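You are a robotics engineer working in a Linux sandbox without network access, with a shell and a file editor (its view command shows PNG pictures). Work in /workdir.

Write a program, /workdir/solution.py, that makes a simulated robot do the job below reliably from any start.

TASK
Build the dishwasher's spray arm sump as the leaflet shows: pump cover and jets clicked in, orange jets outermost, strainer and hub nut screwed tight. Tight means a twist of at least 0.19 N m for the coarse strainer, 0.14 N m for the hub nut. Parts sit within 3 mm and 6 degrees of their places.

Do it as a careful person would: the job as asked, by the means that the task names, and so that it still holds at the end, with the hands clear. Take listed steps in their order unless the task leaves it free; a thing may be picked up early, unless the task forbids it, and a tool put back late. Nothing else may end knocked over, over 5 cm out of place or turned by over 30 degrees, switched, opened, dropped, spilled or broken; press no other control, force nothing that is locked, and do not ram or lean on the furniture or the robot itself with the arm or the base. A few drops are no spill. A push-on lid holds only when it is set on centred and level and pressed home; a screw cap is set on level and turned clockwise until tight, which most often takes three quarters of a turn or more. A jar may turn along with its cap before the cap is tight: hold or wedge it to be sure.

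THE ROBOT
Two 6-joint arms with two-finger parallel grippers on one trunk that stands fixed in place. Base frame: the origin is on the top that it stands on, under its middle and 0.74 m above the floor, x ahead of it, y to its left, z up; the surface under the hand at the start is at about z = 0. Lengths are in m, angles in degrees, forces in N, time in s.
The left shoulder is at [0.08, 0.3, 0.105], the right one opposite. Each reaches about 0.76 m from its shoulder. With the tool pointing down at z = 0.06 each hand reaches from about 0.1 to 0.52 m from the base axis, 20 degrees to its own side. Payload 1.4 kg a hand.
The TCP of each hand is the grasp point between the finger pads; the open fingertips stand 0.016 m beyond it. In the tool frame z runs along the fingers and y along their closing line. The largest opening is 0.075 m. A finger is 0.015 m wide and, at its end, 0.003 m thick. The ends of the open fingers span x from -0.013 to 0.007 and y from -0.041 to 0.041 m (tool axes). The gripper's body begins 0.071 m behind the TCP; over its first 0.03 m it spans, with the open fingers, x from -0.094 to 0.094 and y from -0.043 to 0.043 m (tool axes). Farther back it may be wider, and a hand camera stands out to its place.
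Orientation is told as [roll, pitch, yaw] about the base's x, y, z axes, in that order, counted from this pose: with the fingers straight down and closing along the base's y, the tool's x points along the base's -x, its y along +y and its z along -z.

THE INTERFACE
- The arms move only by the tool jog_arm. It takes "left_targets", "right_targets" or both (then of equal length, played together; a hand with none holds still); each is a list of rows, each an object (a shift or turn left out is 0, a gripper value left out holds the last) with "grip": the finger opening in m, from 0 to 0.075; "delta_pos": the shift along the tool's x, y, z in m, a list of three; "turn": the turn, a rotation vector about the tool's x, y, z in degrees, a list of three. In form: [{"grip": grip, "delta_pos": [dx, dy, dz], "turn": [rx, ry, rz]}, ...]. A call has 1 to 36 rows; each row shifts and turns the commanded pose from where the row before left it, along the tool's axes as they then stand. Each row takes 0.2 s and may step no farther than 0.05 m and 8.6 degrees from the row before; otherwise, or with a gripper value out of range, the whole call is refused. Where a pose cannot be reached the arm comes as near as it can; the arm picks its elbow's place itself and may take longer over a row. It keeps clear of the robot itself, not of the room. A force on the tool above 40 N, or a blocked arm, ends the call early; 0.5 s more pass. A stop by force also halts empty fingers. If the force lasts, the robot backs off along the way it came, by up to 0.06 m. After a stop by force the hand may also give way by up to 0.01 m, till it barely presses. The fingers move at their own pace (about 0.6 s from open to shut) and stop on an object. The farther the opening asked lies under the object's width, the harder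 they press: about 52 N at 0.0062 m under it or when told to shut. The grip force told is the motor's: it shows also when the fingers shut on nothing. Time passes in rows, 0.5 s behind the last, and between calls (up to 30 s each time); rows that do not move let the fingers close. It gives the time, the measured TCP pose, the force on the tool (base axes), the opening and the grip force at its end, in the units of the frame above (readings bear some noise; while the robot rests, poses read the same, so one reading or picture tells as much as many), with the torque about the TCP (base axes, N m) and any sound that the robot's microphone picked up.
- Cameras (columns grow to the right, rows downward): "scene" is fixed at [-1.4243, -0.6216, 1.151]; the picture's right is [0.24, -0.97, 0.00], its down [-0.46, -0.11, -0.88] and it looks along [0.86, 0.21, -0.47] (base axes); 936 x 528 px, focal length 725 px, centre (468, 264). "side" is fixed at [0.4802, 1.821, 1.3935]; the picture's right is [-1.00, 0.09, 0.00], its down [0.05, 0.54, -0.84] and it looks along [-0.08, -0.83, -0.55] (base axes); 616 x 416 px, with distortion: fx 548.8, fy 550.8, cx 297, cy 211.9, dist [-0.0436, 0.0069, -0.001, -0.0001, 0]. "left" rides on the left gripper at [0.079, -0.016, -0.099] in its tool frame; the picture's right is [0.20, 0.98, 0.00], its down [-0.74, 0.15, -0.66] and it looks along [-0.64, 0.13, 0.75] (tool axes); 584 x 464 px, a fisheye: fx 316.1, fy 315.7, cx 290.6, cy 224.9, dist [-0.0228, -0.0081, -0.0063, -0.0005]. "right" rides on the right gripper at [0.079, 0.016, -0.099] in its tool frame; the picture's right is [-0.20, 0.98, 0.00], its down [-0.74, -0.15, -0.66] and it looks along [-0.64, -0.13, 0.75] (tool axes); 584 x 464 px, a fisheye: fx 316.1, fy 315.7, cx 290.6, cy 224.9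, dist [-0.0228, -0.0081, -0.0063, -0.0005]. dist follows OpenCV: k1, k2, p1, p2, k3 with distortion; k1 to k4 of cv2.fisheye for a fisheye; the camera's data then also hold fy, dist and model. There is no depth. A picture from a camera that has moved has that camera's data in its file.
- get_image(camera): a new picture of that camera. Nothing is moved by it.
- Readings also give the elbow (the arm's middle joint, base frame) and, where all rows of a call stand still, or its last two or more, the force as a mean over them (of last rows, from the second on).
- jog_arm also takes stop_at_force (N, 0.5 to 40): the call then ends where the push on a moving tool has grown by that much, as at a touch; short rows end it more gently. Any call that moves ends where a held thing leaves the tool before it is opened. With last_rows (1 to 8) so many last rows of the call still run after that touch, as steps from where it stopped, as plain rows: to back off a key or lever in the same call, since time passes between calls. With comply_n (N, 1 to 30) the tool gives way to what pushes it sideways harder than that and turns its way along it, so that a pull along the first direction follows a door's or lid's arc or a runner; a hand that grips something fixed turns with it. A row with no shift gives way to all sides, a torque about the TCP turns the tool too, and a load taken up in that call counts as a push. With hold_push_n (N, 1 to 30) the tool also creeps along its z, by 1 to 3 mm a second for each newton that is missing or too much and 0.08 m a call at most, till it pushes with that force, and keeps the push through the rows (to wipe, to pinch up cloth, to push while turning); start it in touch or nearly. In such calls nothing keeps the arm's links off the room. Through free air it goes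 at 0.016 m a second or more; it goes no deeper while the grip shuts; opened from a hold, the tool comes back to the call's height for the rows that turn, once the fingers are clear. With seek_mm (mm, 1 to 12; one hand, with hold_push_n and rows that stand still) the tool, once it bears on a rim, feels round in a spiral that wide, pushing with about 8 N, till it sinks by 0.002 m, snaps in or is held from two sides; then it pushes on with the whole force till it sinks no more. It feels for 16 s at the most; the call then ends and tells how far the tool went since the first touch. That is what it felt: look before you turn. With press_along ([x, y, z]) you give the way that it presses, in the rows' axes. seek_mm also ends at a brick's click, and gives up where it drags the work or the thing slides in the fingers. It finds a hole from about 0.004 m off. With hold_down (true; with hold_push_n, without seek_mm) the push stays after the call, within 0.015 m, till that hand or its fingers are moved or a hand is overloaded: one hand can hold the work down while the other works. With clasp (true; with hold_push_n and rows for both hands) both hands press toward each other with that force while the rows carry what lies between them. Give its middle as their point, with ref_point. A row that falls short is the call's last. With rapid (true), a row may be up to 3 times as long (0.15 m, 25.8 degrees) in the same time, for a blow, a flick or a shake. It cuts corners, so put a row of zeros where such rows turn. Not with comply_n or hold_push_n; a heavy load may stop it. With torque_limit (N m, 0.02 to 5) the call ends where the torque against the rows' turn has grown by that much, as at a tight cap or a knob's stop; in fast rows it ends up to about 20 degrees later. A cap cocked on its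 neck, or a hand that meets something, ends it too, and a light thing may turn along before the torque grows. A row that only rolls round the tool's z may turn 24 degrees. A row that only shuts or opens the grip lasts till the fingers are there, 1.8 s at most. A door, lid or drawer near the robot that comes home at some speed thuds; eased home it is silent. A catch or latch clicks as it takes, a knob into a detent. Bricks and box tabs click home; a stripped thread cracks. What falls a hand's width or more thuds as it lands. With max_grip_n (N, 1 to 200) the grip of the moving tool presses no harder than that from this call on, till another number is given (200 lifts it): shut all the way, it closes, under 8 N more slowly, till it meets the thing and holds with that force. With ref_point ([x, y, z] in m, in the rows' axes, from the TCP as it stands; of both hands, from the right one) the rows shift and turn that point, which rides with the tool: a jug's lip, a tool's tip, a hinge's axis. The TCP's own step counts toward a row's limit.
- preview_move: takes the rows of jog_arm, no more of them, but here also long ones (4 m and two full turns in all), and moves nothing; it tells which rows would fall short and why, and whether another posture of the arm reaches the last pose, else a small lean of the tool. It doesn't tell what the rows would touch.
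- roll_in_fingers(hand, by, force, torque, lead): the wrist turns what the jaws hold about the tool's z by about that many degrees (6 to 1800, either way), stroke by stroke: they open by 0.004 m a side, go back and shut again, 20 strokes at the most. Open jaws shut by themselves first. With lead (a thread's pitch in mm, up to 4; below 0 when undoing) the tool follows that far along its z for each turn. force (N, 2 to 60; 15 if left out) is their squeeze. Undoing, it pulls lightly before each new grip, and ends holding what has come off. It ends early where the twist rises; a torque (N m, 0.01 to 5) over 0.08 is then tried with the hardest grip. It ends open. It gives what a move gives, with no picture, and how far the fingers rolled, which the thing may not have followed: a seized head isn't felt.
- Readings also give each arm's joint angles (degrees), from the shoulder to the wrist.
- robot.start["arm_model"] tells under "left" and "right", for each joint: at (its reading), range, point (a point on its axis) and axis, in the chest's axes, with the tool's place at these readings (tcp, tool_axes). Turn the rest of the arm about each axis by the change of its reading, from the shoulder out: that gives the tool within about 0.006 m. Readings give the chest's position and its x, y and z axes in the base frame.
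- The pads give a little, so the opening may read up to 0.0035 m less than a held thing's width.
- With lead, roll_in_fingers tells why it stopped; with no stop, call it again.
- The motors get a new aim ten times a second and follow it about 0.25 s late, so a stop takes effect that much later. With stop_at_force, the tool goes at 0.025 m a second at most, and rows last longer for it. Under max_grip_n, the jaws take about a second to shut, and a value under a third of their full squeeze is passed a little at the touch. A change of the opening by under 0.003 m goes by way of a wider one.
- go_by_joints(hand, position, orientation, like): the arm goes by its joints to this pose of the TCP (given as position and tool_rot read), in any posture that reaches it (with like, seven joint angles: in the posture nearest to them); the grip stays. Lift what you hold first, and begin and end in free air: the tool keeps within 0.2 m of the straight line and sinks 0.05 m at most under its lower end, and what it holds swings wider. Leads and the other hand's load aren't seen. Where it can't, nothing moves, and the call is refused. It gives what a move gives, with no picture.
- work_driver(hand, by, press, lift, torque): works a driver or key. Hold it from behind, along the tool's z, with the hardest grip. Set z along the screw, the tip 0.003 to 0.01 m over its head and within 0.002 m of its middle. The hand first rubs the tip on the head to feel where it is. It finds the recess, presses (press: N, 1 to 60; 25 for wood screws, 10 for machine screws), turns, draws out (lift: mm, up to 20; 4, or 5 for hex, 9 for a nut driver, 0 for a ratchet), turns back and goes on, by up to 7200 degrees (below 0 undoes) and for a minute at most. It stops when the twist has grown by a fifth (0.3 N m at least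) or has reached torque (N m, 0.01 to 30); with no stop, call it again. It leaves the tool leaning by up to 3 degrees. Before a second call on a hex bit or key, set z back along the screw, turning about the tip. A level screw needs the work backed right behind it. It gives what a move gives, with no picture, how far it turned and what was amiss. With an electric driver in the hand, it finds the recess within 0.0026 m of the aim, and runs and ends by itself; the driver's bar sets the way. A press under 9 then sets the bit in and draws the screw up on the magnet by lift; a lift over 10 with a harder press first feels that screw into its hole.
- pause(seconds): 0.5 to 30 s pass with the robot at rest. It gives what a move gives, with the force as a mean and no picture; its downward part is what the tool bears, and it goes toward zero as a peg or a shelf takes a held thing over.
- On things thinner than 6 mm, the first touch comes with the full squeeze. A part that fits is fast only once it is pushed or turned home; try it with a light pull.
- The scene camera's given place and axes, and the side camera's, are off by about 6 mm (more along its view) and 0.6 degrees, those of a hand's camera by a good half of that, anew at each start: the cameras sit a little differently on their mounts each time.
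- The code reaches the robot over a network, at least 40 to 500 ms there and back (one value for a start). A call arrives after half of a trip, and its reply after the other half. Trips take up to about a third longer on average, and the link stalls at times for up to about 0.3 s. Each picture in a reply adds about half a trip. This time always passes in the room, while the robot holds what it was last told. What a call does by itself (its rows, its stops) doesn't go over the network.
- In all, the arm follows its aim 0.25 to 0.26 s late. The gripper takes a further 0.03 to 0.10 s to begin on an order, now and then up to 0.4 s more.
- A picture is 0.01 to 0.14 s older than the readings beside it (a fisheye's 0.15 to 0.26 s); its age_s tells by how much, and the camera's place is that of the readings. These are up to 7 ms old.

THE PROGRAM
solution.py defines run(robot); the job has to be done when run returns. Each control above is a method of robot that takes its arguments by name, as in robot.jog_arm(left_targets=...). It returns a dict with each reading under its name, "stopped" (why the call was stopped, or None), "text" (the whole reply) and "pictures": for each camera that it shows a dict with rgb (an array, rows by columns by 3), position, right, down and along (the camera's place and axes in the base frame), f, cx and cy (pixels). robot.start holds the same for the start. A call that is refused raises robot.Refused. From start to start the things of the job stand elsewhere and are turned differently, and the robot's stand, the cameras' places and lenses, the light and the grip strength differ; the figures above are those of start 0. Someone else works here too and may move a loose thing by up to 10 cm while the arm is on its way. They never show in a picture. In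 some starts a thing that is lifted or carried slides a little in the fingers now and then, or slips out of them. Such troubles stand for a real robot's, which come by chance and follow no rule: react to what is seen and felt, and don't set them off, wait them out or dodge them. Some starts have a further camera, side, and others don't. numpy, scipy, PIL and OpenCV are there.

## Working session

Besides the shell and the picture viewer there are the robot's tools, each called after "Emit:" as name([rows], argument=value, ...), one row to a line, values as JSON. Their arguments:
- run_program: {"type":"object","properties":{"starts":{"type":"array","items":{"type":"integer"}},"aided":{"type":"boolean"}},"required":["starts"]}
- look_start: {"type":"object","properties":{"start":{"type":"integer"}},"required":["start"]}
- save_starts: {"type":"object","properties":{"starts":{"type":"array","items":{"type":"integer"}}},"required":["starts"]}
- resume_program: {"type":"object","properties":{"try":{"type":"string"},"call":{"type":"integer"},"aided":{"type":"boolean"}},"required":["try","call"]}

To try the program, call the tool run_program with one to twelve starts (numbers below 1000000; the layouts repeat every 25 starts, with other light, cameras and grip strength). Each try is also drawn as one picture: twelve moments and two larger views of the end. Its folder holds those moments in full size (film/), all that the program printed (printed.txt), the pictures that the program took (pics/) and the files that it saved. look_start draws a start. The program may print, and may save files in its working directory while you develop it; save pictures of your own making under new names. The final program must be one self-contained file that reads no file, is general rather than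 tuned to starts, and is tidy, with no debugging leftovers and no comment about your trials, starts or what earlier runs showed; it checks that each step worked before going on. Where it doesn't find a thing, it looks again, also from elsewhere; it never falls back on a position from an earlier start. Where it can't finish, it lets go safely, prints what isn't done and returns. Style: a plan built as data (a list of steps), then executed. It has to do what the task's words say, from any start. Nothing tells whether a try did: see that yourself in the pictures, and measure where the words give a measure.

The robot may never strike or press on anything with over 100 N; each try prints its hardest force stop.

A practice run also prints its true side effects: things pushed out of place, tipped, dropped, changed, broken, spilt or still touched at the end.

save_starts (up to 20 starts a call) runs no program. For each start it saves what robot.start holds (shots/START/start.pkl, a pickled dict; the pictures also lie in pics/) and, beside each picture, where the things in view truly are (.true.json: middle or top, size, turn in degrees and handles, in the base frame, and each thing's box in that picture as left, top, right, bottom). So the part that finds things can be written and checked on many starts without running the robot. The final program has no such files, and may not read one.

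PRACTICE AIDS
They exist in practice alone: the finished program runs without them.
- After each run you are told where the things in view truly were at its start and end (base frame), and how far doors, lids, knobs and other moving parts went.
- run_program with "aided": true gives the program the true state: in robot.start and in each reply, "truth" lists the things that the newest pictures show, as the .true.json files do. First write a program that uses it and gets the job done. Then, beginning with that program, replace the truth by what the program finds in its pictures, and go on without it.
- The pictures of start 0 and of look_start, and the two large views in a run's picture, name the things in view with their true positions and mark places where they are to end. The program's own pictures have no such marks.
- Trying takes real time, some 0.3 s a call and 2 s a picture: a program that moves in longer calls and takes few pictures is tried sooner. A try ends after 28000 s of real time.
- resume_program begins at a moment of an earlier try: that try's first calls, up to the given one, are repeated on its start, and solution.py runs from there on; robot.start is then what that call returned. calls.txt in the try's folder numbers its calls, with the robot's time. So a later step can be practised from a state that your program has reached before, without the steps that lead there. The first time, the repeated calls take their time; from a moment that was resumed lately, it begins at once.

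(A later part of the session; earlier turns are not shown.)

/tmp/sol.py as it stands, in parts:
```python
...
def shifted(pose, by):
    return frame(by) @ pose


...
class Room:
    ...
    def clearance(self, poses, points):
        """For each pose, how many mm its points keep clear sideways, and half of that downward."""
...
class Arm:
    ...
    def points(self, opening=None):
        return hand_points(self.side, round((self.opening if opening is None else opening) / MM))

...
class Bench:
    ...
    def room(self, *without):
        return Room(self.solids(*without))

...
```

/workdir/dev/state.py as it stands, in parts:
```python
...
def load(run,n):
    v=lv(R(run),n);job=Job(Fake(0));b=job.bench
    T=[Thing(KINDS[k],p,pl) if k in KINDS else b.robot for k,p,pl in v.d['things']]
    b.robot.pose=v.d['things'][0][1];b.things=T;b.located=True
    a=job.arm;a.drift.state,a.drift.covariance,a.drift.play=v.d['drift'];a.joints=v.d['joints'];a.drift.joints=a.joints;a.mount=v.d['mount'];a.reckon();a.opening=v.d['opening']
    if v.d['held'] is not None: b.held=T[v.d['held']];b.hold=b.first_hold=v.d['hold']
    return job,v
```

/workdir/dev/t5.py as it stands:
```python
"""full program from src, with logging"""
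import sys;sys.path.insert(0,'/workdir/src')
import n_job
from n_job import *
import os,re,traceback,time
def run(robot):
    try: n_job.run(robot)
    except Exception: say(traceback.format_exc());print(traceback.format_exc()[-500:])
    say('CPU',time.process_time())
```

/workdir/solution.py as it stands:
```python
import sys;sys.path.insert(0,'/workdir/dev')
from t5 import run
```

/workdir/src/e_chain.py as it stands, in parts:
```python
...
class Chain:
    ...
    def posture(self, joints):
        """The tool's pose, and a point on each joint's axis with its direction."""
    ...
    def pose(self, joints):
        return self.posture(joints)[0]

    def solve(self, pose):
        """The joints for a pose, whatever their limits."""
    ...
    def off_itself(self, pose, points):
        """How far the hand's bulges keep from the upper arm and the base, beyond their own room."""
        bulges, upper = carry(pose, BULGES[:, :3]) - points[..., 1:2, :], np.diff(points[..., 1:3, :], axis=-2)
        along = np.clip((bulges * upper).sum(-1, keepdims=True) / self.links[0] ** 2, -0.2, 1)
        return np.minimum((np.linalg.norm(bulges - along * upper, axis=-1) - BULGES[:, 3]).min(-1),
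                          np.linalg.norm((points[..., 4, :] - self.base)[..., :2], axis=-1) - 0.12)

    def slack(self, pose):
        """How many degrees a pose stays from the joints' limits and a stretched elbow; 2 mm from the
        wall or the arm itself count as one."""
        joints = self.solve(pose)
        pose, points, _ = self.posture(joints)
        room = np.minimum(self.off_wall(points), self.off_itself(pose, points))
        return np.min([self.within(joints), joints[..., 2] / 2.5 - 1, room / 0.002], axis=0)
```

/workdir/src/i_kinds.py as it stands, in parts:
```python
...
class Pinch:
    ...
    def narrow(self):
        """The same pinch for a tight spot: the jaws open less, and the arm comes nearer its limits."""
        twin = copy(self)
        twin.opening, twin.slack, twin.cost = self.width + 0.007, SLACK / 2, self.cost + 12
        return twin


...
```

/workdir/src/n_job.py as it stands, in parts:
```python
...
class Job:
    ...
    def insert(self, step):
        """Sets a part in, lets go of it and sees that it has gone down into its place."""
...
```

View /tmp/last.png

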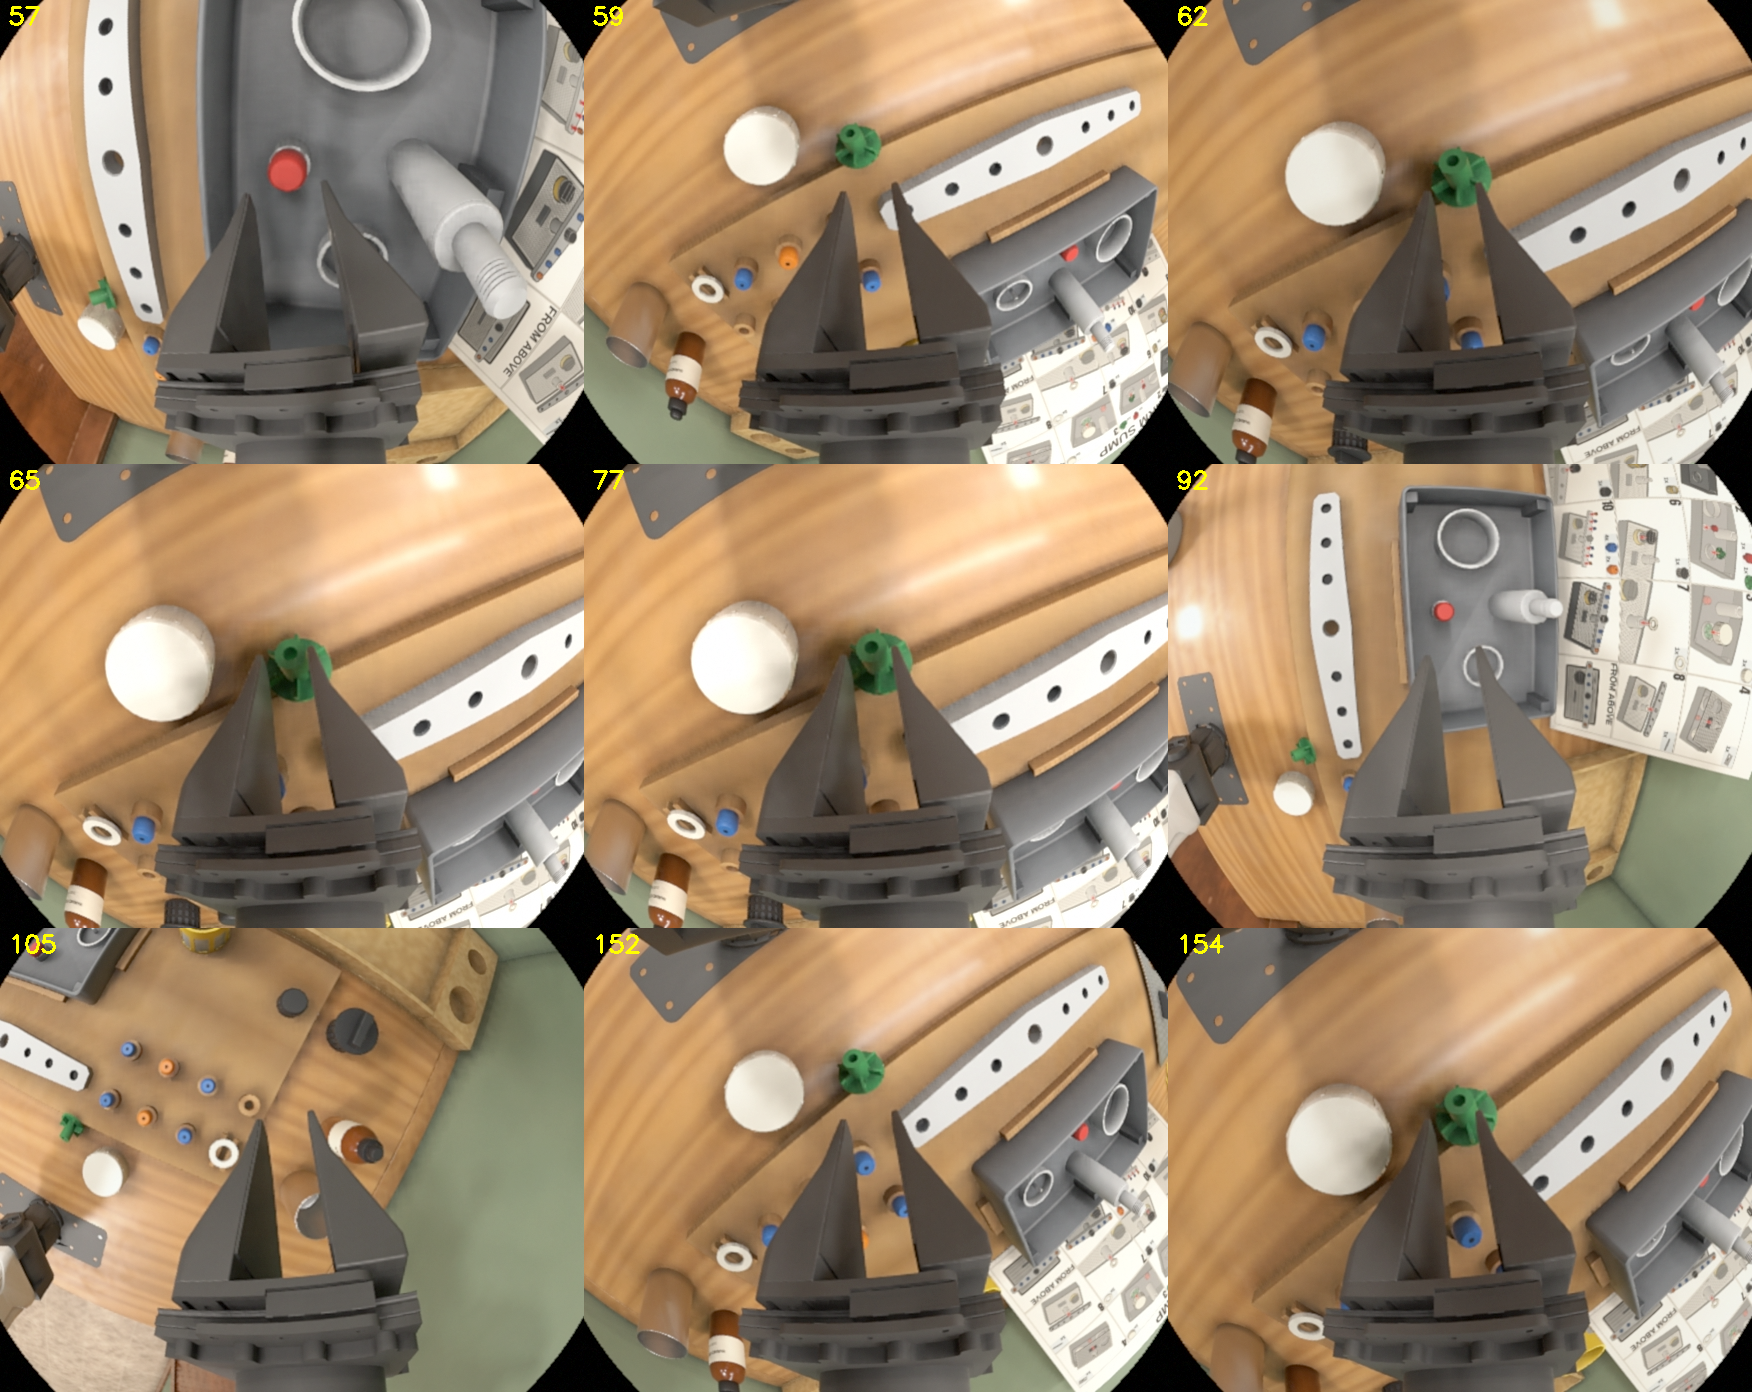

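Emit:
run_program(starts=[215,218], aided=true)

```text
start 215: the program ran to its end; ended at 296 s after 205 calls; force stops 0; side effects: none; picture: runs/026_start215/film.png
truly, at the start (base frame, m): pump impeller middle [0.209, -0.314, 0.02], turned 148.0 degrees; check valve middle [0.323, -0.5, 0.035], turned -90.0 degrees; steel screen middle [0.373, 0.195, 0.039], turned 0.0 degrees; fine filter middle [0.481, -0.36, 0.049], turned -90.0 degrees; thrust washer middle [0.263, -0.498, 0.028], turned -90.0 degrees; new spray arm middle [0.273, -0.17, 0.026], turned -90.0 degrees; pump cover middle [0.18, -0.376, 0.014], turned -174.0 degrees; coarse strainer middle [0.453, -0.567, 0.031], turned 2.0 degrees; hub nut middle [0.447, -0.49, 0.029], turned 95.0 degrees; drive jet middle [0.265, -0.403, 0.033], turned -90.0 degrees; wash jet middle [0.323, -0.355, 0.033], turned -90.0 degrees; wash jet middle [0.323, -0.451, 0.033], turned -90.0 degrees; wash jet middle [0.265, -0.355, 0.033], turned -90.0 degrees; wash jet middle [0.265, -0.451, 0.033], turned -90.0 degrees; drive jet middle [0.323, -0.403, 0.033], turned -90.0 degrees; steel brush cup middle [0.253, -0.61, 0.043], turned 0.0 degrees
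truly, at the end (base frame, m): pump impeller middle [0.209, -0.314, 0.02], turned 148.0 degrees; check valve middle [0.391, -0.163, 0.045], turned 100.0 degrees; steel screen middle [0.373, 0.195, 0.039], turned 0.0 degrees; fine filter middle [0.481, -0.36, 0.049], turned -90.0 degrees; thrust washer middle [0.263, -0.498, 0.028], turned -90.0 degrees; new spray arm middle [0.273, -0.17, 0.026], turned -90.0 degrees; pump cover middle [0.18, -0.376, 0.014], turned -174.0 degrees; coarse strainer middle [0.453, -0.567, 0.031], turned 2.0 degrees; hub nut middle [0.447, -0.49, 0.029], turned 95.0 degrees; drive jet middle [0.265, -0.403, 0.033], turned -90.0 degrees; wash jet middle [0.323, -0.355, 0.033], turned -90.0 degrees; wash jet middle [0.323, -0.451, 0.033], turned -90.0 degrees; wash jet middle [0.265, -0.355, 0.033], turned -90.0 degrees; wash jet middle [0.265, -0.451, 0.033], turned -90.0 degrees; drive jet middle [0.323, -0.403, 0.033], turned -90.0 degrees; dishwasher sump middle [0.431, -0.16, 0.083], turned -90.0 degrees
insert the impeller: the impeller cannot be taken hold of where it lies
insert the impeller: the fingers do not get round the impeller
insert the impeller: the impeller cannot be taken hold of where it lies
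insert the impeller: the impeller cannot be taken hold of where it lies
insert the impeller: the impeller cannot be taken hold of where it lies
insert the impeller: the impeller cannot be taken hold of where it lies
insert the impeller: the impeller cannot be taken hold of where it lies
insert the impeller: the impeller cannot be taken hold of where it lies
Not done: insert the impeller; click the pump cover; insert the steel screen; insert the fine filter; screw the coarse strainer; insert the thrust washer; insert the spray arm; screw the hub nut; align the spray arm; click the blue jet; click the blue jet; align the spray arm; click the blue jet; click the blue jet; align the spray arm; click the orange jet; click the orange jet; align the spray arm

start 218: the program ran to its end; ended at 2043 s after 1088 calls; force stops 0; side effects: none; picture: runs/026_start218/film.png
truly, at the start (base frame, m): pump impeller middle [0.183, -0.508, 0.012], turned 16.0 degrees; check valve middle [0.323, -0.5, 0.035], turned -90.0 degrees; steel screen middle [0.373, 0.195, 0.039], turned 0.0 degrees; fine filter middle [0.481, -0.36, 0.049], turned -90.0 degrees; thrust washer middle [0.263, -0.498, 0.028], turned -90.0 degrees; new spray arm middle [0.196, -0.05, 0.023], turned 136.0 degrees; pump cover middle [0.487, -0.558, 0.014], turned -54.0 degrees; coarse strainer middle [0.478, -0.46, 0.049], turned -90.0 degrees; hub nut middle [0.152, -0.297, 0.011], turned -94.0 degrees; drive jet middle [0.265, -0.403, 0.033], turned -90.0 degrees; wash jet middle [0.323, -0.355, 0.033], turned -90.0 degrees; wash jet middle [0.323, -0.451, 0.033], turned -90.0 degrees; wash jet middle [0.265, -0.355, 0.033], turned -90.0 degrees; wash jet middle [0.265, -0.451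, 0.033], turned -90.0 degrees; drive jet middle [0.323, -0.403, 0.033], turned -90.0 degrees; steel brush cup middle [0.253, -0.61, 0.043], turned 0.0 degrees
truly, at the end (base frame, m): steel screen middle [0.429, -0.161, 0.081], turned -90.0 degrees; fine filter middle [0.42, -0.086, 0.057], turned -62.0 degrees; new spray arm middle [0.462, -0.159, 0.124], turned 90.0 degrees; pump cover middle [0.435, -0.227, 0.043], turned 1.0 degrees; coarse strainer middle [0.42, -0.085, 0.079], turned -28.0 degrees; hub nut middle [0.462, -0.159, 0.144], turned 8.0 degrees; drive jet middle [0.463, -0.027, 0.136], turned -36.0 degrees; wash jet middle [0.461, -0.251, 0.135], turned 1.0 degrees; wash jet middle [0.462, -0.211, 0.135], turned -67.0 degrees; wash jet middle [0.463, -0.067, 0.136], turned -33.0 degrees; wash jet middle [0.462, -0.107, 0.136], turned -1.0 degrees; drive jet middle [0.461, -0.291, 0.135], turned -31.0 degrees; dishwasher sump middle [0.43, -0.159, 0.083], turned -90.0 degrees; small soap bottle middle [0.338, -0.615, 0.059], turned -90.0 degrees; sump board middle [0.373, -0.14, 0.017], turned -90.0 degrees; steel brush cup middle [0.253, -0.61, 0.043], turned 0.0 degrees
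click the pump cover: the pump cover has popped out again
screw the hub nut: the fingers do not get round the hub nut
screw the hub nut: the fingers do not get round the hub nut
screw the hub nut: the hub nut cannot be taken hold of where it lies
screw the hub nut: the fingers do not get round the hub nut
screw the hub nut: the jaws have not shut on the hub nut
The sump is built.
```

```bash
cd /workdir; dev/build; md5sum solution.py; awk '/===== insert impeller/{p=1} p' runs/026_start215/dev.txt | grep -v "^  look\|confirm\|^    c" | cut -c1-210 | head -90
```

```text
2292 lines; longest 119
ff8b219f1595504a16dc6c1fa6e06705  solution.py
===== insert impeller 0
TROUBLE the impeller cannot be taken hold of where it lies 
===== insert impeller 1
   spot tub 0.36 [427.5 -165.0 0.0] 6
   spot tub 0.27 [460.0 -82.5 0.0] 96
   spot tub 0.24 [597.5 -287.5 0.0] 42
  sump True 0.82 590 [431.3 -166.7 -0.1] -2.39
  option 14.00 3 0 16.08 -inf
  lay 199.05 True [332.5 45.0 34.0] axis [25.0 -6.7 96.6]
grasp impeller width 14.00 tool z [-20.4 19.4 -96.0] joints [-14.2 -1.7 117.2 78.8 7.9 3.0]
  sight impeller 0.68 56 by [0.6 0.3 0.8] [-0.3 -2.0 -0.9] at [201.8 -311.4 21.9] TRUE [209.0 -314.0 20.0] tilt 49 yaw 148.0 err [-7.8 2.4 1.2]
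  sight impeller 0.58 41 by [-0.4 0.2 0.5] [0.1 -1.5 0.3] at [201.4 -311.2 22.4] TRUE [209.0 -314.0 20.0] tilt 49 yaw 148.0 err [-7.2 2.6 1.9]
  miss [0.4 -0.7 -2.6 0.3 -1.7 -0.3] way [-1.0 1.0 1.0 -1.0 -1.0 1.0] fr [4.3 8.4 9.0 8.3 7.1 8.0]
  sight impeller 0.65 46 by [-0.1 0.2 -0.1] [0.3 -0.7 0.1] at [201.3 -311.0 22.3] TRUE [209.0 -314.0 20.0] tilt 49 yaw 148.0 err [-7.6 2.8 2.4]
  miss [-1.4 1.9 -4.9 0.5 -1.0 0.1] way [-1.0 -1.0 1.0 -1.0 1.0 1.0] fr [4.3 8.5 9.0 8.3 6.9 8.0]
  miss [-1.2 2.0 -5.0 0.5 -1.1 0.1] way [-1.0 -1.0 1.0 -1.0 1.0 1.0] fr [4.3 8.5 9.0 8.3 6.9 8.0]
  miss [-1.1 1.9 -4.9 0.5 -1.1 0.1] way [-1.0 -1.0 1.0 -1.0 1.0 1.0] fr [4.3 8.5 9.0 8.3 6.9 8.0]
  miss [-1.0 1.9 -4.9 0.5 -1.1 0.1] way [-1.0 -1.0 1.0 -1.0 1.0 1.0] fr [4.3 8.5 9.0 8.3 6.9 8.0]
  miss [-0.9 1.9 -4.9 0.5 -1.0 0.1] way [-1.0 -1.0 1.0 -1.0 1.0 1.0] fr [4.3 8.5 9.0 8.3 6.9 8.0]
  miss [-0.8 1.9 -4.8 0.5 -1.0 0.1] way [-1.0 -1.0 1.0 -1.0 1.0 1.0] fr [4.3 8.5 9.0 8.3 6.9 8.0]
  miss [-0.7 1.9 -4.8 0.5 -1.0 0.1] way [-1.0 -1.0 1.0 -1.0 1.0 1.0] fr [4.3 8.5 9.0 8.3 6.9 8.0]
  miss [-0.7 1.9 -4.7 0.5 -1.0 0.1] way [-1.0 -1.0 1.0 -1.0 1.0 1.0] fr [4.3 8.5 9.0 8.3 6.9 8.0]
  miss [-0.9 1.2 -1.0 0.5 -0.6 0.3] way [-1.0 -1.0 -1.0 1.0 -1.0 1.0] fr [4.3 8.5 9.0 8.3 6.9 8.0]
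  sight impeller 0.63 45 by [0.1 -0.0 0.0] [0.4 -0.2 0.2] at [201.4 -311.0 22.4] TRUE [209.0 -314.0 20.0] tilt 49 yaw 148.0 err [-7.7 3.0 2.3]
  miss [-2.7 3.2 -10.6 0.9 -0.6 0.5] way [-1.0 -1.0 -1.0 1.0 -1.0 1.0] fr [4.3 8.5 9.0 8.3 6.9 8.0]
  miss [-2.1 1.6 -6.4 0.4 -0.2 0.1] way [-1.0 -1.0 1.0 -1.0 1.0 1.0] fr [4.3 8.5 11.2 10.5 7.0 8.0]
  miss [-2.0 1.5 -6.3 0.4 -0.2 0.1] way [-1.0 -1.0 1.0 -1.0 1.0 1.0] fr [4.3 8.5 11.2 10.5 7.0 8.0]
  miss [-1.9 1.5 -6.3 0.4 -0.2 0.1] way [-1.0 -1.0 1.0 -1.0 1.0 1.0] fr [4.3 8.5 11.2 10.5 7.0 8.0]
  miss [-1.7 1.5 -6.2 0.4 -0.3 0.1] way [-1.0 -1.0 1.0 -1.0 1.0 1.0] fr [4.3 8.5 11.2 10.5 7.0 8.0]
  miss [-1.7 1.5 -6.2 0.4 -0.3 0.1] way [-1.0 -1.0 1.0 -1.0 1.0 1.0] fr [4.3 8.5 11.2 10.5 7.0 8.0]
  miss [-1.6 1.4 -6.2 0.4 -0.3 0.2] way [-1.0 -1.0 1.0 -1.0 1.0 1.0] fr [4.3 8.5 11.2 10.5 7.0 8.0]
  miss [-1.5 1.4 -6.1 0.4 -0.3 0.1] way [-1.0 -1.0 1.0 -1.0 1.0 1.0] fr [4.3 8.5 11.2 10.5 7.0 8.0]
  miss [-2.5 1.0 -4.7 0.5 0.2 -0.1] way [-1.0 -1.0 -1.0 1.0 -1.0 1.0] fr [4.3 8.5 11.2 10.5 7.0 8.0]
  miss [-0.6 0.1 -2.0 -0.1 -1.3 -0.6] way [1.0 1.0 -1.0 1.0 -1.0 1.0] fr [3.8 8.2 11.2 10.5 7.0 8.0]
TROUBLE the fingers do not get round the impeller 
===== insert impeller 2
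   spot tub 0.33 [460.0 -102.5 0.0] 102
   spot tub 0.27 [465.0 -217.5 0.0] 84
   spot tub 0.21 [590.0 -290.0 0.0] 42
  sump True 0.83 599 [431.2 -166.7 -0.0] -2.51
TROUBLE the impeller cannot be taken hold of where it lies 
===== insert impeller 3
   spot tub 0.33 [460.0 -100.0 0.0] 102
   spot tub 0.25 [592.5 -270.0 0.0] 60
   spot tub 0.24 [427.5 -182.5 0.0] 6
  sump True 0.80 559 [431.2 -166.9 -0.1] -2.41
TROUBLE the impeller cannot be taken hold of where it lies 
===== insert impeller 4
   spot tub 0.33 [460.0 -97.5 0.0] 102
   spot tub 0.26 [592.5 -270.0 0.0] 60
   spot tub 0.25 [427.5 -180.0 0.0] 6
  sump True 0.79 550 [431.2 -167.0 -0.1] -2.41
TROUBLE the impeller cannot be taken hold of where it lies 
===== insert impeller 5
   spot tub 0.33 [467.5 -120.0 0.0] 84
   spot tub 0.27 [587.5 -287.5 0.0] 36
   spot tub 0.21 [462.5 -217.5 0.0] 84
  sump True 0.81 571 [431.1 -166.9 -0.1] -2.43
TROUBLE the impeller cannot be taken hold of where it lies 
===== insert impeller 6
   spot tub 0.33 [460.0 -100.0 0.0] 102
   spot tub 0.26 [592.5 -290.0 0.0] 42
   spot tub 0.24 [427.5 -182.5 0.0] 6
  sump True 0.81 576 [431.1 -166.9 -0.0] -2.43
TROUBLE the impeller cannot be taken hold of where it lies 
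===== insert impeller 7
   spot tub 0.33 [460.0 -100.0 0.0] 102
   spot tub 0.26 [585.0 -292.5 0.0] 36
   spot tub 0.24 [427.5 -182.5 0.0] 6
  sump True 0.81 577 [431.1 -166.9 -0.1] -2.43
TROUBLE the impeller cannot be taken hold of where it lies 
CPU 50.04
```

```bash
cd /workdir; cat src/e_chain.py src/h_room.py; sed -n 45,105p src/g_parts.py; cat dev/state.py; cat dev/fit.py | head -60
```

```text
from d_matching import *  # DEV


# ---------------------------------------------------------------- kinematics

JOINTS = [0, 1, 3, 4, 5, 6]
FINGERS_DOWN = np.diag([-1.0, 1, -1])
WALL = -0.73
BULGES = np.array([(87, 17, -109, 60), (-44, 0, -140, 90), *product((-10, -65), (-35, 35), [-75], [76])]) * MM


def tool_reading(reply, side):
    turn = Rotation.from_euler("xyz", reply[side + "_tool_rot"], degrees=True)
    return frame(reply[side + "_position"], turn.as_matrix() @ FINGERS_DOWN)


class Chain:
    """An arm's six joints in degrees: facing, shoulder, elbow and the wrist's pitch, side, roll."""

    def __init__(self, model, chest):
        points = np.array(model["point"])[JOINTS] + chest
        axes = unit(np.array(model["axis"])[JOINTS])
        tool_axes = Rotation.from_matrix(np.array(model["tool_axes"]).T).as_matrix()
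        tool = frame(np.add(model["tcp"], chest), tool_axes)
        points[4] = points[5] + axes[5] * ((points[4] - points[5]) @ axes[5])
        self.base, self.wrist = points[0] * [1, 1, 0], carry(inverse(tool), points[4])
        self.shoulder = np.array([np.hypot(*(points[1] - points[0])[:2]), points[1, 2]])
        self.links = np.linalg.norm(np.diff(points[1:5], axis=0), axis=1)
        self.home = self.solve(tool)
        sense = np.sign((self.posture(self.home)[2] * axes).sum(1))
        travel = np.array(model["range"])[JOINTS].T - np.array(model["at"])[JOINTS]
        self.low, self.high = np.sort(self.home + sense * travel, axis=0)
        self.low[2] = max(self.low[2], 8)

    def posture(self, joints):
        """The tool's pose, and a point on each joint's axis with its direction."""
        facing, side, roll = joints[..., 0], joints[..., 4], joints[..., 5]
        slopes = np.cumsum(joints[..., 1:4], axis=-1)
        out, across = heading(facing), heading(facing + 90)
        point = self.base + out * self.shoulder[0] + Z * self.shoulder[1]
        points = [self.base + 0 * out, point]
        for length, slope in zip(self.links, np.radians(np.moveaxis(slopes, -1, 0))[..., None]):
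            points.append(points[-1] + length * (out * np.sin(slope) + Z * np.cos(slope)))
        pitched = about(2, facing) @ about(1, slopes[..., 2] - 180)
        rotation = pitched @ about(0, side) @ about(2, roll) @ FINGERS_DOWN
        axes = [Z + 0 * out, across, across, across, pitched[..., 0], -rotation[..., 2]]
        pose = frame(points[-1] - rotation @ self.wrist, rotation)
        return pose, np.stack([*points, points[-1]], axis=-2), np.stack(axes, axis=-2)

    def pose(self, joints):
        return self.posture(joints)[0]

    def solve(self, pose):
        """The joints for a pose, whatever their limits."""
        wrist = pose[..., :3, :3] @ self.wrist + pose[..., :3, 3] - self.base
        facing = bearing(wrist)
        turn = about(2, -facing) @ pose[..., :3, :3] @ FINGERS_DOWN
        pitch = np.arctan2(turn[..., 0, 2], turn[..., 2, 2])
        side = -np.arcsin(np.clip(turn[..., 1, 2], -1, 1))
        roll = np.arctan2(turn[..., 1, 0], turn[..., 1, 1])
        upper, fore, last = self.links
        out = np.hypot(wrist[..., 0], wrist[..., 1]) + last * np.sin(pitch) - self.shoulder[0]
        up = wrist[..., 2] + last * np.cos(pitch) - self.shoulder[1]
        cosine = (out ** 2 + up ** 2 - upper ** 2 - fore ** 2) / (2 * upper * fore)
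        bend = np.arccos(np.clip(cosine, -1, 1))
        slope = np.arctan2(out, up) - np.arctan2(fore * np.sin(bend), upper + fore * np.cos(bend))
        rest = np.degrees([slope, bend, pitch + np.pi - slope - bend, side, roll])
        return np.stack([facing, *rest], axis=-1)

    def within(self, joints):
        """How many degrees these joints stay within their limits."""
        return np.minimum(joints - self.low, self.high - joints).min(-1)

    def clip(self, joints):
        """The joints held within their limits. An arm that is too short still points at its goal."""
        bend = np.maximum(self.low[2] + 1.5 - joints[..., 2:3], 0)
        return np.clip(joints + bend * [0, -0.5, 1, -0.5, 0, 0], self.low + 1.5, self.high - 1.5)

    def off_wall(self, points):
        """How far the wrist keeps from the wall at the table's right end."""
        return (points[..., 3:5, 1] - [0.08, 0.06]).min(-1) - WALL

    def off_itself(self, pose, points):
        """How far the hand's bulges keep from the upper arm and the base, beyond their own room."""
        bulges, upper = carry(pose, BULGES[:, :3]) - points[..., 1:2, :], np.diff(points[..., 1:3, :], axis=-2)
        along = np.clip((bulges * upper).sum(-1, keepdims=True) / self.links[0] ** 2, -0.2, 1)
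        return np.minimum((np.linalg.norm(bulges - along * upper, axis=-1) - BULGES[:, 3]).min(-1),
                          np.linalg.norm((points[..., 4, :] - self.base)[..., :2], axis=-1) - 0.12)

    def slack(self, pose):
        """How many degrees a pose stays from the joints' limits and a stretched elbow; 2 mm from the
        wall or the arm itself count as one."""
        joints = self.solve(pose)
        pose, points, _ = self.posture(joints)
        room = np.minimum(self.off_wall(points), self.off_itself(pose, points))
        return np.min([self.within(joints), joints[..., 2] / 2.5 - 1, room / 0.002], axis=0)
from c_gripper import *  # DEV


# ---------------------------------------------------------------- keeping clear

class Room:
    """A height map of all that stands on the table. What is clear here is clear straight up, too."""

    CORNER, SIZE = np.array([-0.15, -0.85]), (1400, 900)
    MARGINS = np.array([0, 2, 4, 6, 9, 13, 20])

    def __init__(self, solids):
        top = np.zeros(self.SIZE, np.uint8)
        pieces = [carry(pose, piece) for shape, pose in solids for piece in shape.pieces()]
        for piece in sorted(pieces, key=lambda points: points[:, 2].max()):
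            hull = cv2.convexHull(np.rint((piece[:, :2] - self.CORNER) / MM).astype(np.int32))
            cv2.fillConvexPoly(top, hull, int(np.clip(round(piece[:, 2].max() / MM), 0, 255)))
        self.levels = []
        for margin in range(self.MARGINS[-1] + 1):
            if margin in self.MARGINS:
                self.levels.append(top.ravel())
            top = cv2.dilate(top, cv2.getStructuringElement(margin % 2, (3, 3)))

    def cells(self, points):
        cell = np.clip(np.rint((points[..., :2] - self.CORNER) / MM), 0, np.flip(self.SIZE) - 1)
        return (cell[..., 1] * self.SIZE[1] + cell[..., 0]).astype(int)

    def height(self, points):
        return self.levels[0][self.cells(points)] * MM

    def clearance(self, poses, points):
        """For each pose, how many mm its points keep clear sideways, and half of that downward."""
        points = carry(poses, points)
        cells, heights = self.cells(points), np.minimum(points[..., 2] / MM, 254)
        kept, left = np.full(len(poses), -1), np.arange(len(poses))
        for margin, level in zip(self.MARGINS, self.levels):
            left = left[(heights[left] >= level[cells[left]] + margin / 2).all(1)]
            kept[left] = margin
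        return kept
def behind_board_shape():
    """The space behind the board is left to the leaflet and the tray."""
    shape = Shape().solid((BOARD_HIGH[0], -700, 0), (400, -225, 40))
    for level in range(9):
        shape.solid((117 + 12 * level, -195, 0), (400, 260, 30 * (level + 1)))
    return shape


# Each part's frame has its origin under its middle and z upward, as the part is to sit.

def valve_shape():
    return Shape().lathe([(3, 0), (5, 4), (5, 14.2), (9.65, 14.2), (9.65, 26.2), (8.2, 28.6)], RED)


def impeller_shape():
    shape = Shape().lathe([(17.25, 0), (17.25, 3.1)], GREEN).tube(11, 3, 10)
    return shape.lathe([(7.4, 12), (7.4, 24)], GREEN).hole(3, 24).hole(3, 0, up=-1)


def cover_shape():
    shape = Shape().lathe([(27.8, 0), (27.8, 23), (26.4, 27.6)], WHITE, crease=LIGHT)
    return shape.hole(24.5, 0, up=-1)


def screen_shape():
    shape = Shape().prism(rectangle(119, 74), 0, 3, EITHER, EITHER)
    shape.hole(30.3, 3, (-73.8, -10.2), EITHER, EITHER).hole(18, 3, (0, 31.5), EITHER, EITHER)
    shape.prism(rectangle(24.5, 4.8, (13.1, -30.2)), 3, 24.3, DARK, EITHER, step=3)
    for low, high in (((-119, -74), (-104, 74)), ((-104, -74), (-43, -41)), ((-104, 20), (-43, 74)),
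                      ((-43, -74), (-18, 74)), ((-18, -74), (18, 13)), ((-18, 50), (18, 74)),
                      ((18, -74), (119, 74))):
        shape.solid((*low, 0), (*high, 3))
    return shape.solid((-11.4, -35, 3), (37.4, -25.8, 24.1))


def filter_shape():
    shape = Shape().lathe([(28.05, 0), (28.05, 62.2)], YELLOW, bore=25, crease=LIGHT)
    shape.stripe(28.05, 44.2, YELLOW, 1).stripe(28.05, 7.8, YELLOW, -1)
    return shape.hole(24.95, 62.2).hole(24.95, 0, up=-1)


def strainer_shape():
    shape = Shape().lathe([(21.5, 0), (23.2, 3.6), (23.2, 40), (27.7, 40), (27.7, 43.4)], BLACK)
    shape.prism(rectangle(20.6, 5.7), 43.4, 60.1, BLACK, EITHER, step=2, foot=False)
    return shape.solid((-20.6, -5.7, 43.4), (20.6, 5.7, 60.1))


def washer_shape():
    shape = Shape().lathe([(16.1, 0), (16.1, 3.7)], WHITE, bore=8.9, crease=LIGHT)
    return shape.hole(8.9, 3.7, paint=WHITE).hole(8.9, 0, paint=WHITE, up=-1)


def spray_arm_shape():
    half = [(150, 9.3), (144, 14.4), (4, 22.1), (-4, 22.1), (-144, 14.4), (-150, 9.3)]
    shape = Shape().prism(half + [(-x, -y) for x, y in half], 0, 16.2, WHITE, step=5).hole(8.9, 16.2)
    for side in (-1, 1):
        for x in JET_HOLES:
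            shape.hole(5.4, 16.2, (side * x, 0))
        for near in range(0, 150, 25):
            width, ends = 21 - near / 19, sorted([side * near, side * (near + 25)])
            shape.solid((ends[0], -width, 0), (ends[1], width, 16.2))
"""rebuilds a Job from a logged view"""
from vw import *
from fake import Fake
import n_job,m_choosing,devlog,time,os
from n_job import *
os.chdir('/tmp')
def load(run,n):
    v=lv(R(run),n);job=Job(Fake(0));b=job.bench
    T=[Thing(KINDS[k],p,pl) if k in KINDS else b.robot for k,p,pl in v.d['things']]
    b.robot.pose=v.d['things'][0][1];b.things=T;b.located=True
    a=job.arm;a.drift.state,a.drift.covariance,a.drift.play=v.d['drift'];a.joints=v.d['joints'];a.drift.joints=a.joints;a.mount=v.d['mount'];a.reckon();a.opening=v.d['opening']
    if v.d['held'] is not None: b.held=T[v.d['held']];b.hold=b.first_hold=v.d['hold']
    return job,v
"""offline: fit model sizes and per-view poses to pictures"""
import sys;sys.path.insert(0,'/workdir/src')
from ld import *
from d_matching import *
def vis_mask(view,shape,pose,others=()):
    eye=carry(inverse(pose),view.eye);e=shape.edges(eye);pts=carry(pose,e.point)
    keep=view.shows(view.project(pts))&~shape.hides(e.point,eye)
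    for o,op in others: keep&=~o.hides(carry(inverse(op),pts),carry(inverse(op),view.eye),.0003)
    return e,keep,eye
def bundle(build,P,free,items,reaches=(4,3,2,2,1.5,1.5),sig=3.,verbose=True):
    """items: dict(view,pose,ways,arg[,others,group]); poses of a group share their amounts"""
    P=dict(P);P0=dict(P);n=len(free);off={};N=n
    for i,it in enumerate(items):
        g=it.setdefault('group',('own',i))
        if g not in off: off[g]=N;N+=len(it['ways'])
    am=np.zeros(N)
    for reach in reaches:
        cache={};Js=[];os_=[];cs=[]
        for it in items:
            a=it.get('arg');o=off[it['group']];k=len(it['ways'])
            if a not in cache: cache[a]=[build(P,a)]+[build({**P,f:P[f]+1e-3},a) for f in free]
            sh=cache[a];now=screw(am[o:o+k]@it['ways'])@it['pose'];v=it['view'];it['now']=now
            e,keep,eye=vis_mask(v,sh[0],now,it.get('others',()))
            it['n']=keep.sum()
            if not keep.any(): continue
            ek=Edges(*(c[keep] for c in e));px,nr=v.trace(ek,now);of,cl=v.find(px,nr,ek.paint,reach)
            J=np.zeros((len(px),N));J[:,o:o+k]=(pixel_motion(v,carry(now,ek.point),it['ways'])*nr).sum(2).T
            for j in range(n):
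                e2=sh[1+j].edges(eye)
                if len(e2.point)==len(e.point): J[:,j]=((v.project(carry(now,e2.point[keep]))-px)*nr).sum(1)/1e-3*sig
            Js.append(J);os_.append(of);cs.append(cl);it['sup']=(np.minimum(2*cl,1)*np.exp(-of**2/2)).mean()
        J,of,cl=map(np.concatenate,(Js,os_,cs));left=of
        for _ in range(4):
            w=cl/(1+(left/(.45*reach))**2)**2/(.6*reach)**2
            H=J.T@(J*w[:,None])+np.eye(N);st=np.linalg.solve(H,J.T@(w*of)-am);left=of-J@st
        am+=st
        for j,f in enumerate(free): P[f]=P0[f]+am[j]*sig
    sd=np.sqrt(np.diag(np.linalg.inv(H)))
    for it in items:
        o=off[it['group']];it['am']=am[o:o+len(it['ways'])];it['now']=screw(it['am']@it['ways'])@it['pose']
    if verbose: print(' '.join('%s=%.2f(%.2f)'%(f,P[f],sd[j]*sig) for j,f in enumerate(free)));print('support',np.round([it.get('sup',0) for it in items],2).tolist()[:70])
    return P
def draw(view,things,s=2,box=None,gamma=1,others=(),mask=False):
    im=view.rgb[...,::-1].copy()
    if gamma!=1: im=(255*(im/255.)**gamma).astype(np.uint8)
    if mask: im[~view.free]=im[~view.free]//2+np.array([60,0,60],np.uint8)
    im=cv2.resize(im,None,fx=s,fy=s,interpolation=cv2.INTER_CUBIC)
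    for shape,pose in things:
        e=view.visible(shape,pose,others)
        if not len(e.point): continue
        px,nr=view.trace(e,pose);of,cl=view.find(px,nr,e.paint,1.5)
        for p,o,c in zip(px,of,cl):
            cv2.circle(im,tuple(int(round(((q+.5)*s-.5)*16)) for q in p),18,(0,255,0) if c>.2 and abs(o)<1 else (0,0,255),-1,cv2.LINE_AA,4)
    if box is not None:
        x0,y0,x1,y1=[int(max(0,b)*s) for b in box];im=im[y0:y1,x0:x1]
    return np.ascontiguousarray(im)
DOWN=np.diag([-1.,1,-1])
def tool(r,h): return frame(r[h+'_position'],Rotation.from_euler('xyz',r[h+'_tool_rot'],degrees=True).as_matrix()@DOWN)
from c_gripper import *
def cover_up(v,p): v.free=v.beside(p)
```

```bash
cd /workdir; grep -n "  look" runs/026_start215/dev.txt | sed -n '22,36p' | cut -c1-150; cat > /tmp/a.py <<'E'
import sys; sys.path.insert(0,'/workdir/dev')
from state import *
import glob
ns=sorted(int(p[-8:-4]) for p in glob.glob('/workdir/runs/026_start215/v/*.pkl'));print(ns)
job,v=load('026_start215',ns[-1])
c=job.arm.chain
print(c.base,c.low,c.high,c.links,c.shoulder,c.wrist)
for t in job.bench.things: print(t.kind.name,np.round(t.middle*1000),np.round(t.pose[:3,2],2))
imp=job.bench.one(IMPELLER); room=job.bench.room(imp)
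for p in IMPELLER.pinches:
  for pinch in (p,p.narrow()):
    P=imp.pose@pinch.tools
    down=P[:,2,2]<-.3
    sl=c.slack(P); slb=np.min([c.slack(P),c.slack(P@BACK),c.slack(shifted(P,Z*.015))],0)
    opened,shut=job.arm.points(pinch.opening),job.arm.points(pinch.width)
    ends=[q[q[:,2]>TIP-.012] for q in (opened,shut)]
    tips=room.clearance(P,np.vstack(ends)); body=np.minimum(room.clearance(P,opened[opened[:,2]<=TIP-.012]),room.clearance(P@BACK,opened))
    ok=down&(tips>=0)&(body>=0)
    print('pinch',pinch.width,pinch.opening,'n',len(P),'clear',ok.sum())
    for i in np.argsort(-np.where(ok,slb,-99))[:8]:
        j=c.solve(P[i]);pose,pts,_=c.posture(j)
        print('  yaw',pinch.yaw[i],'slack %.1f %.1f'%(sl[i],slb[i]),'tips',tips[i],'body',body[i],'j',np.round(j),'as read',np.round(job.arm.solve(P[i])),'self %.0f'%(c.off_itself(pose,pts)*1000),'z',np.round(P[i][:3,2],2))
E
dev/py /tmp/a.py
```

```text
215:  look 60 0.62 93 moved [1.2 0.2 0.2] [0.1 -0.0 -0.1] resid [0.4 0.0 -0.2] 
217:  look 62 0.80 530 moved [-0.5 -1.2 1.1] [-0.1 -0.2 -0.1] resid [-0.0 -0.4 0.1] 
219:  look 64 0.79 328 moved [0.1 -0.2 0.1] [0.2 -0.1 -0.0] resid [-0.1 -0.5 -0.1] 
221:  look 66 0.76 145 moved [0.5 -0.1 0.7] [-0.0 -0.2 0.0] resid [-0.2 -0.2 -0.2] 
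223:  look 68 0.85 51 moved [-0.4 0.6 -0.7] [0.1 0.1 0.0] resid [-0.2 0.1 0.2] 
225:  look 70 0.97 43 moved [-0.2 0.3 -0.5] [0.1 -0.0 -0.0] resid [-0.3 -0.0 -0.1] 
246:  look 72 0.73 992 moved [2.8 -1.0 -0.9] [-0.1 -0.6 0.1] resid [0.0 -0.0 -0.3] 
249:  look 74 0.69 538 moved [0.5 0.0 -0.7] [-0.1 -0.1 0.1] resid [0.0 0.1 -0.2] 
253:  look 76 0.65 428 moved [0.3 -0.0 -0.1] [-0.1 -0.1 -0.0] resid [0.0 0.1 -0.1] 
273:  look 86 0.66 469 moved [0.8 0.1 -0.2] [0.0 -0.2 0.0] resid [0.0 0.1 -0.2] 
298:  look 98 0.82 1007 moved [-1.1 -0.3 -0.9] [-0.2 0.1 0.3] resid [0.1 -0.2 0.1] 
304:  look 100 0.80 486 moved [0.8 -0.3 -0.1] [0.1 0.0 -0.2] resid [0.2 0.2 -0.1] 
306:  look 102 0.76 270 moved [-0.2 -0.1 0.1] [0.1 0.1 -0.0] resid [-0.2 -0.3 -0.1] 
308:  look 104 0.62 92 moved [0.7 0.4 0.2] [0.1 0.1 -0.1] resid [0.4 0.3 -0.2] 
310:  look 106 0.80 537 moved [-0.5 -0.5 1.0] [-0.1 -0.2 0.0] resid [-0.0 -0.3 0.1] 
[3, 5, 7, 9, 11, 13, 15, 17, 19, 22, 24, 27, 32, 34, 37, 40, 48, 52, 54, 56, 58, 60, 62, 64, 66, 68, 70, 72, 74, 76, 86, 98, 100, 102, 104, 106, 108, 110, 112, 114, 116, 118, 120, 122, 124, 126, 128, 130, 132, 134, 136, 138, 140, 142, 144, 146, 148, 150, 152, 154, 156, 158, 160, 162, 164, 166, 168, 170, 172, 174, 176, 178, 180, 182, 184, 186, 188, 190, 192, 194, 196, 198, 200, 202, 204]
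[ 0.1 -0.3  0. ] [-148.   -88.     8.   -74.2  -88.  -118. ] [173.  118.  161.2 101.8  88.  118. ] [0.3 0.3 0.1] [0.  0.1] [-0.  -0.  -0.2]
robot [  8.  11. 199.] [-0. -0.  1.]
tub [ 431. -167.   72.] [0. 0. 1.]
board [ 431. -167.   16.] [0. 0. 1.]
back [ 431. -167.  135.] [0. 0. 1.]
check valve [ 391. -168.   44.] [0. 0. 1.]Traceback (most recent call last):
  File "/tmp/a.py", line 9, in <module>
    imp=job.bench.one(IMPELLER); room=job.bench.room(imp)
  File "/workdir/src/k_bench.py", line 20, in one
    return next(thing for thing in self.things if thing.kind is kind)
StopIteration
```

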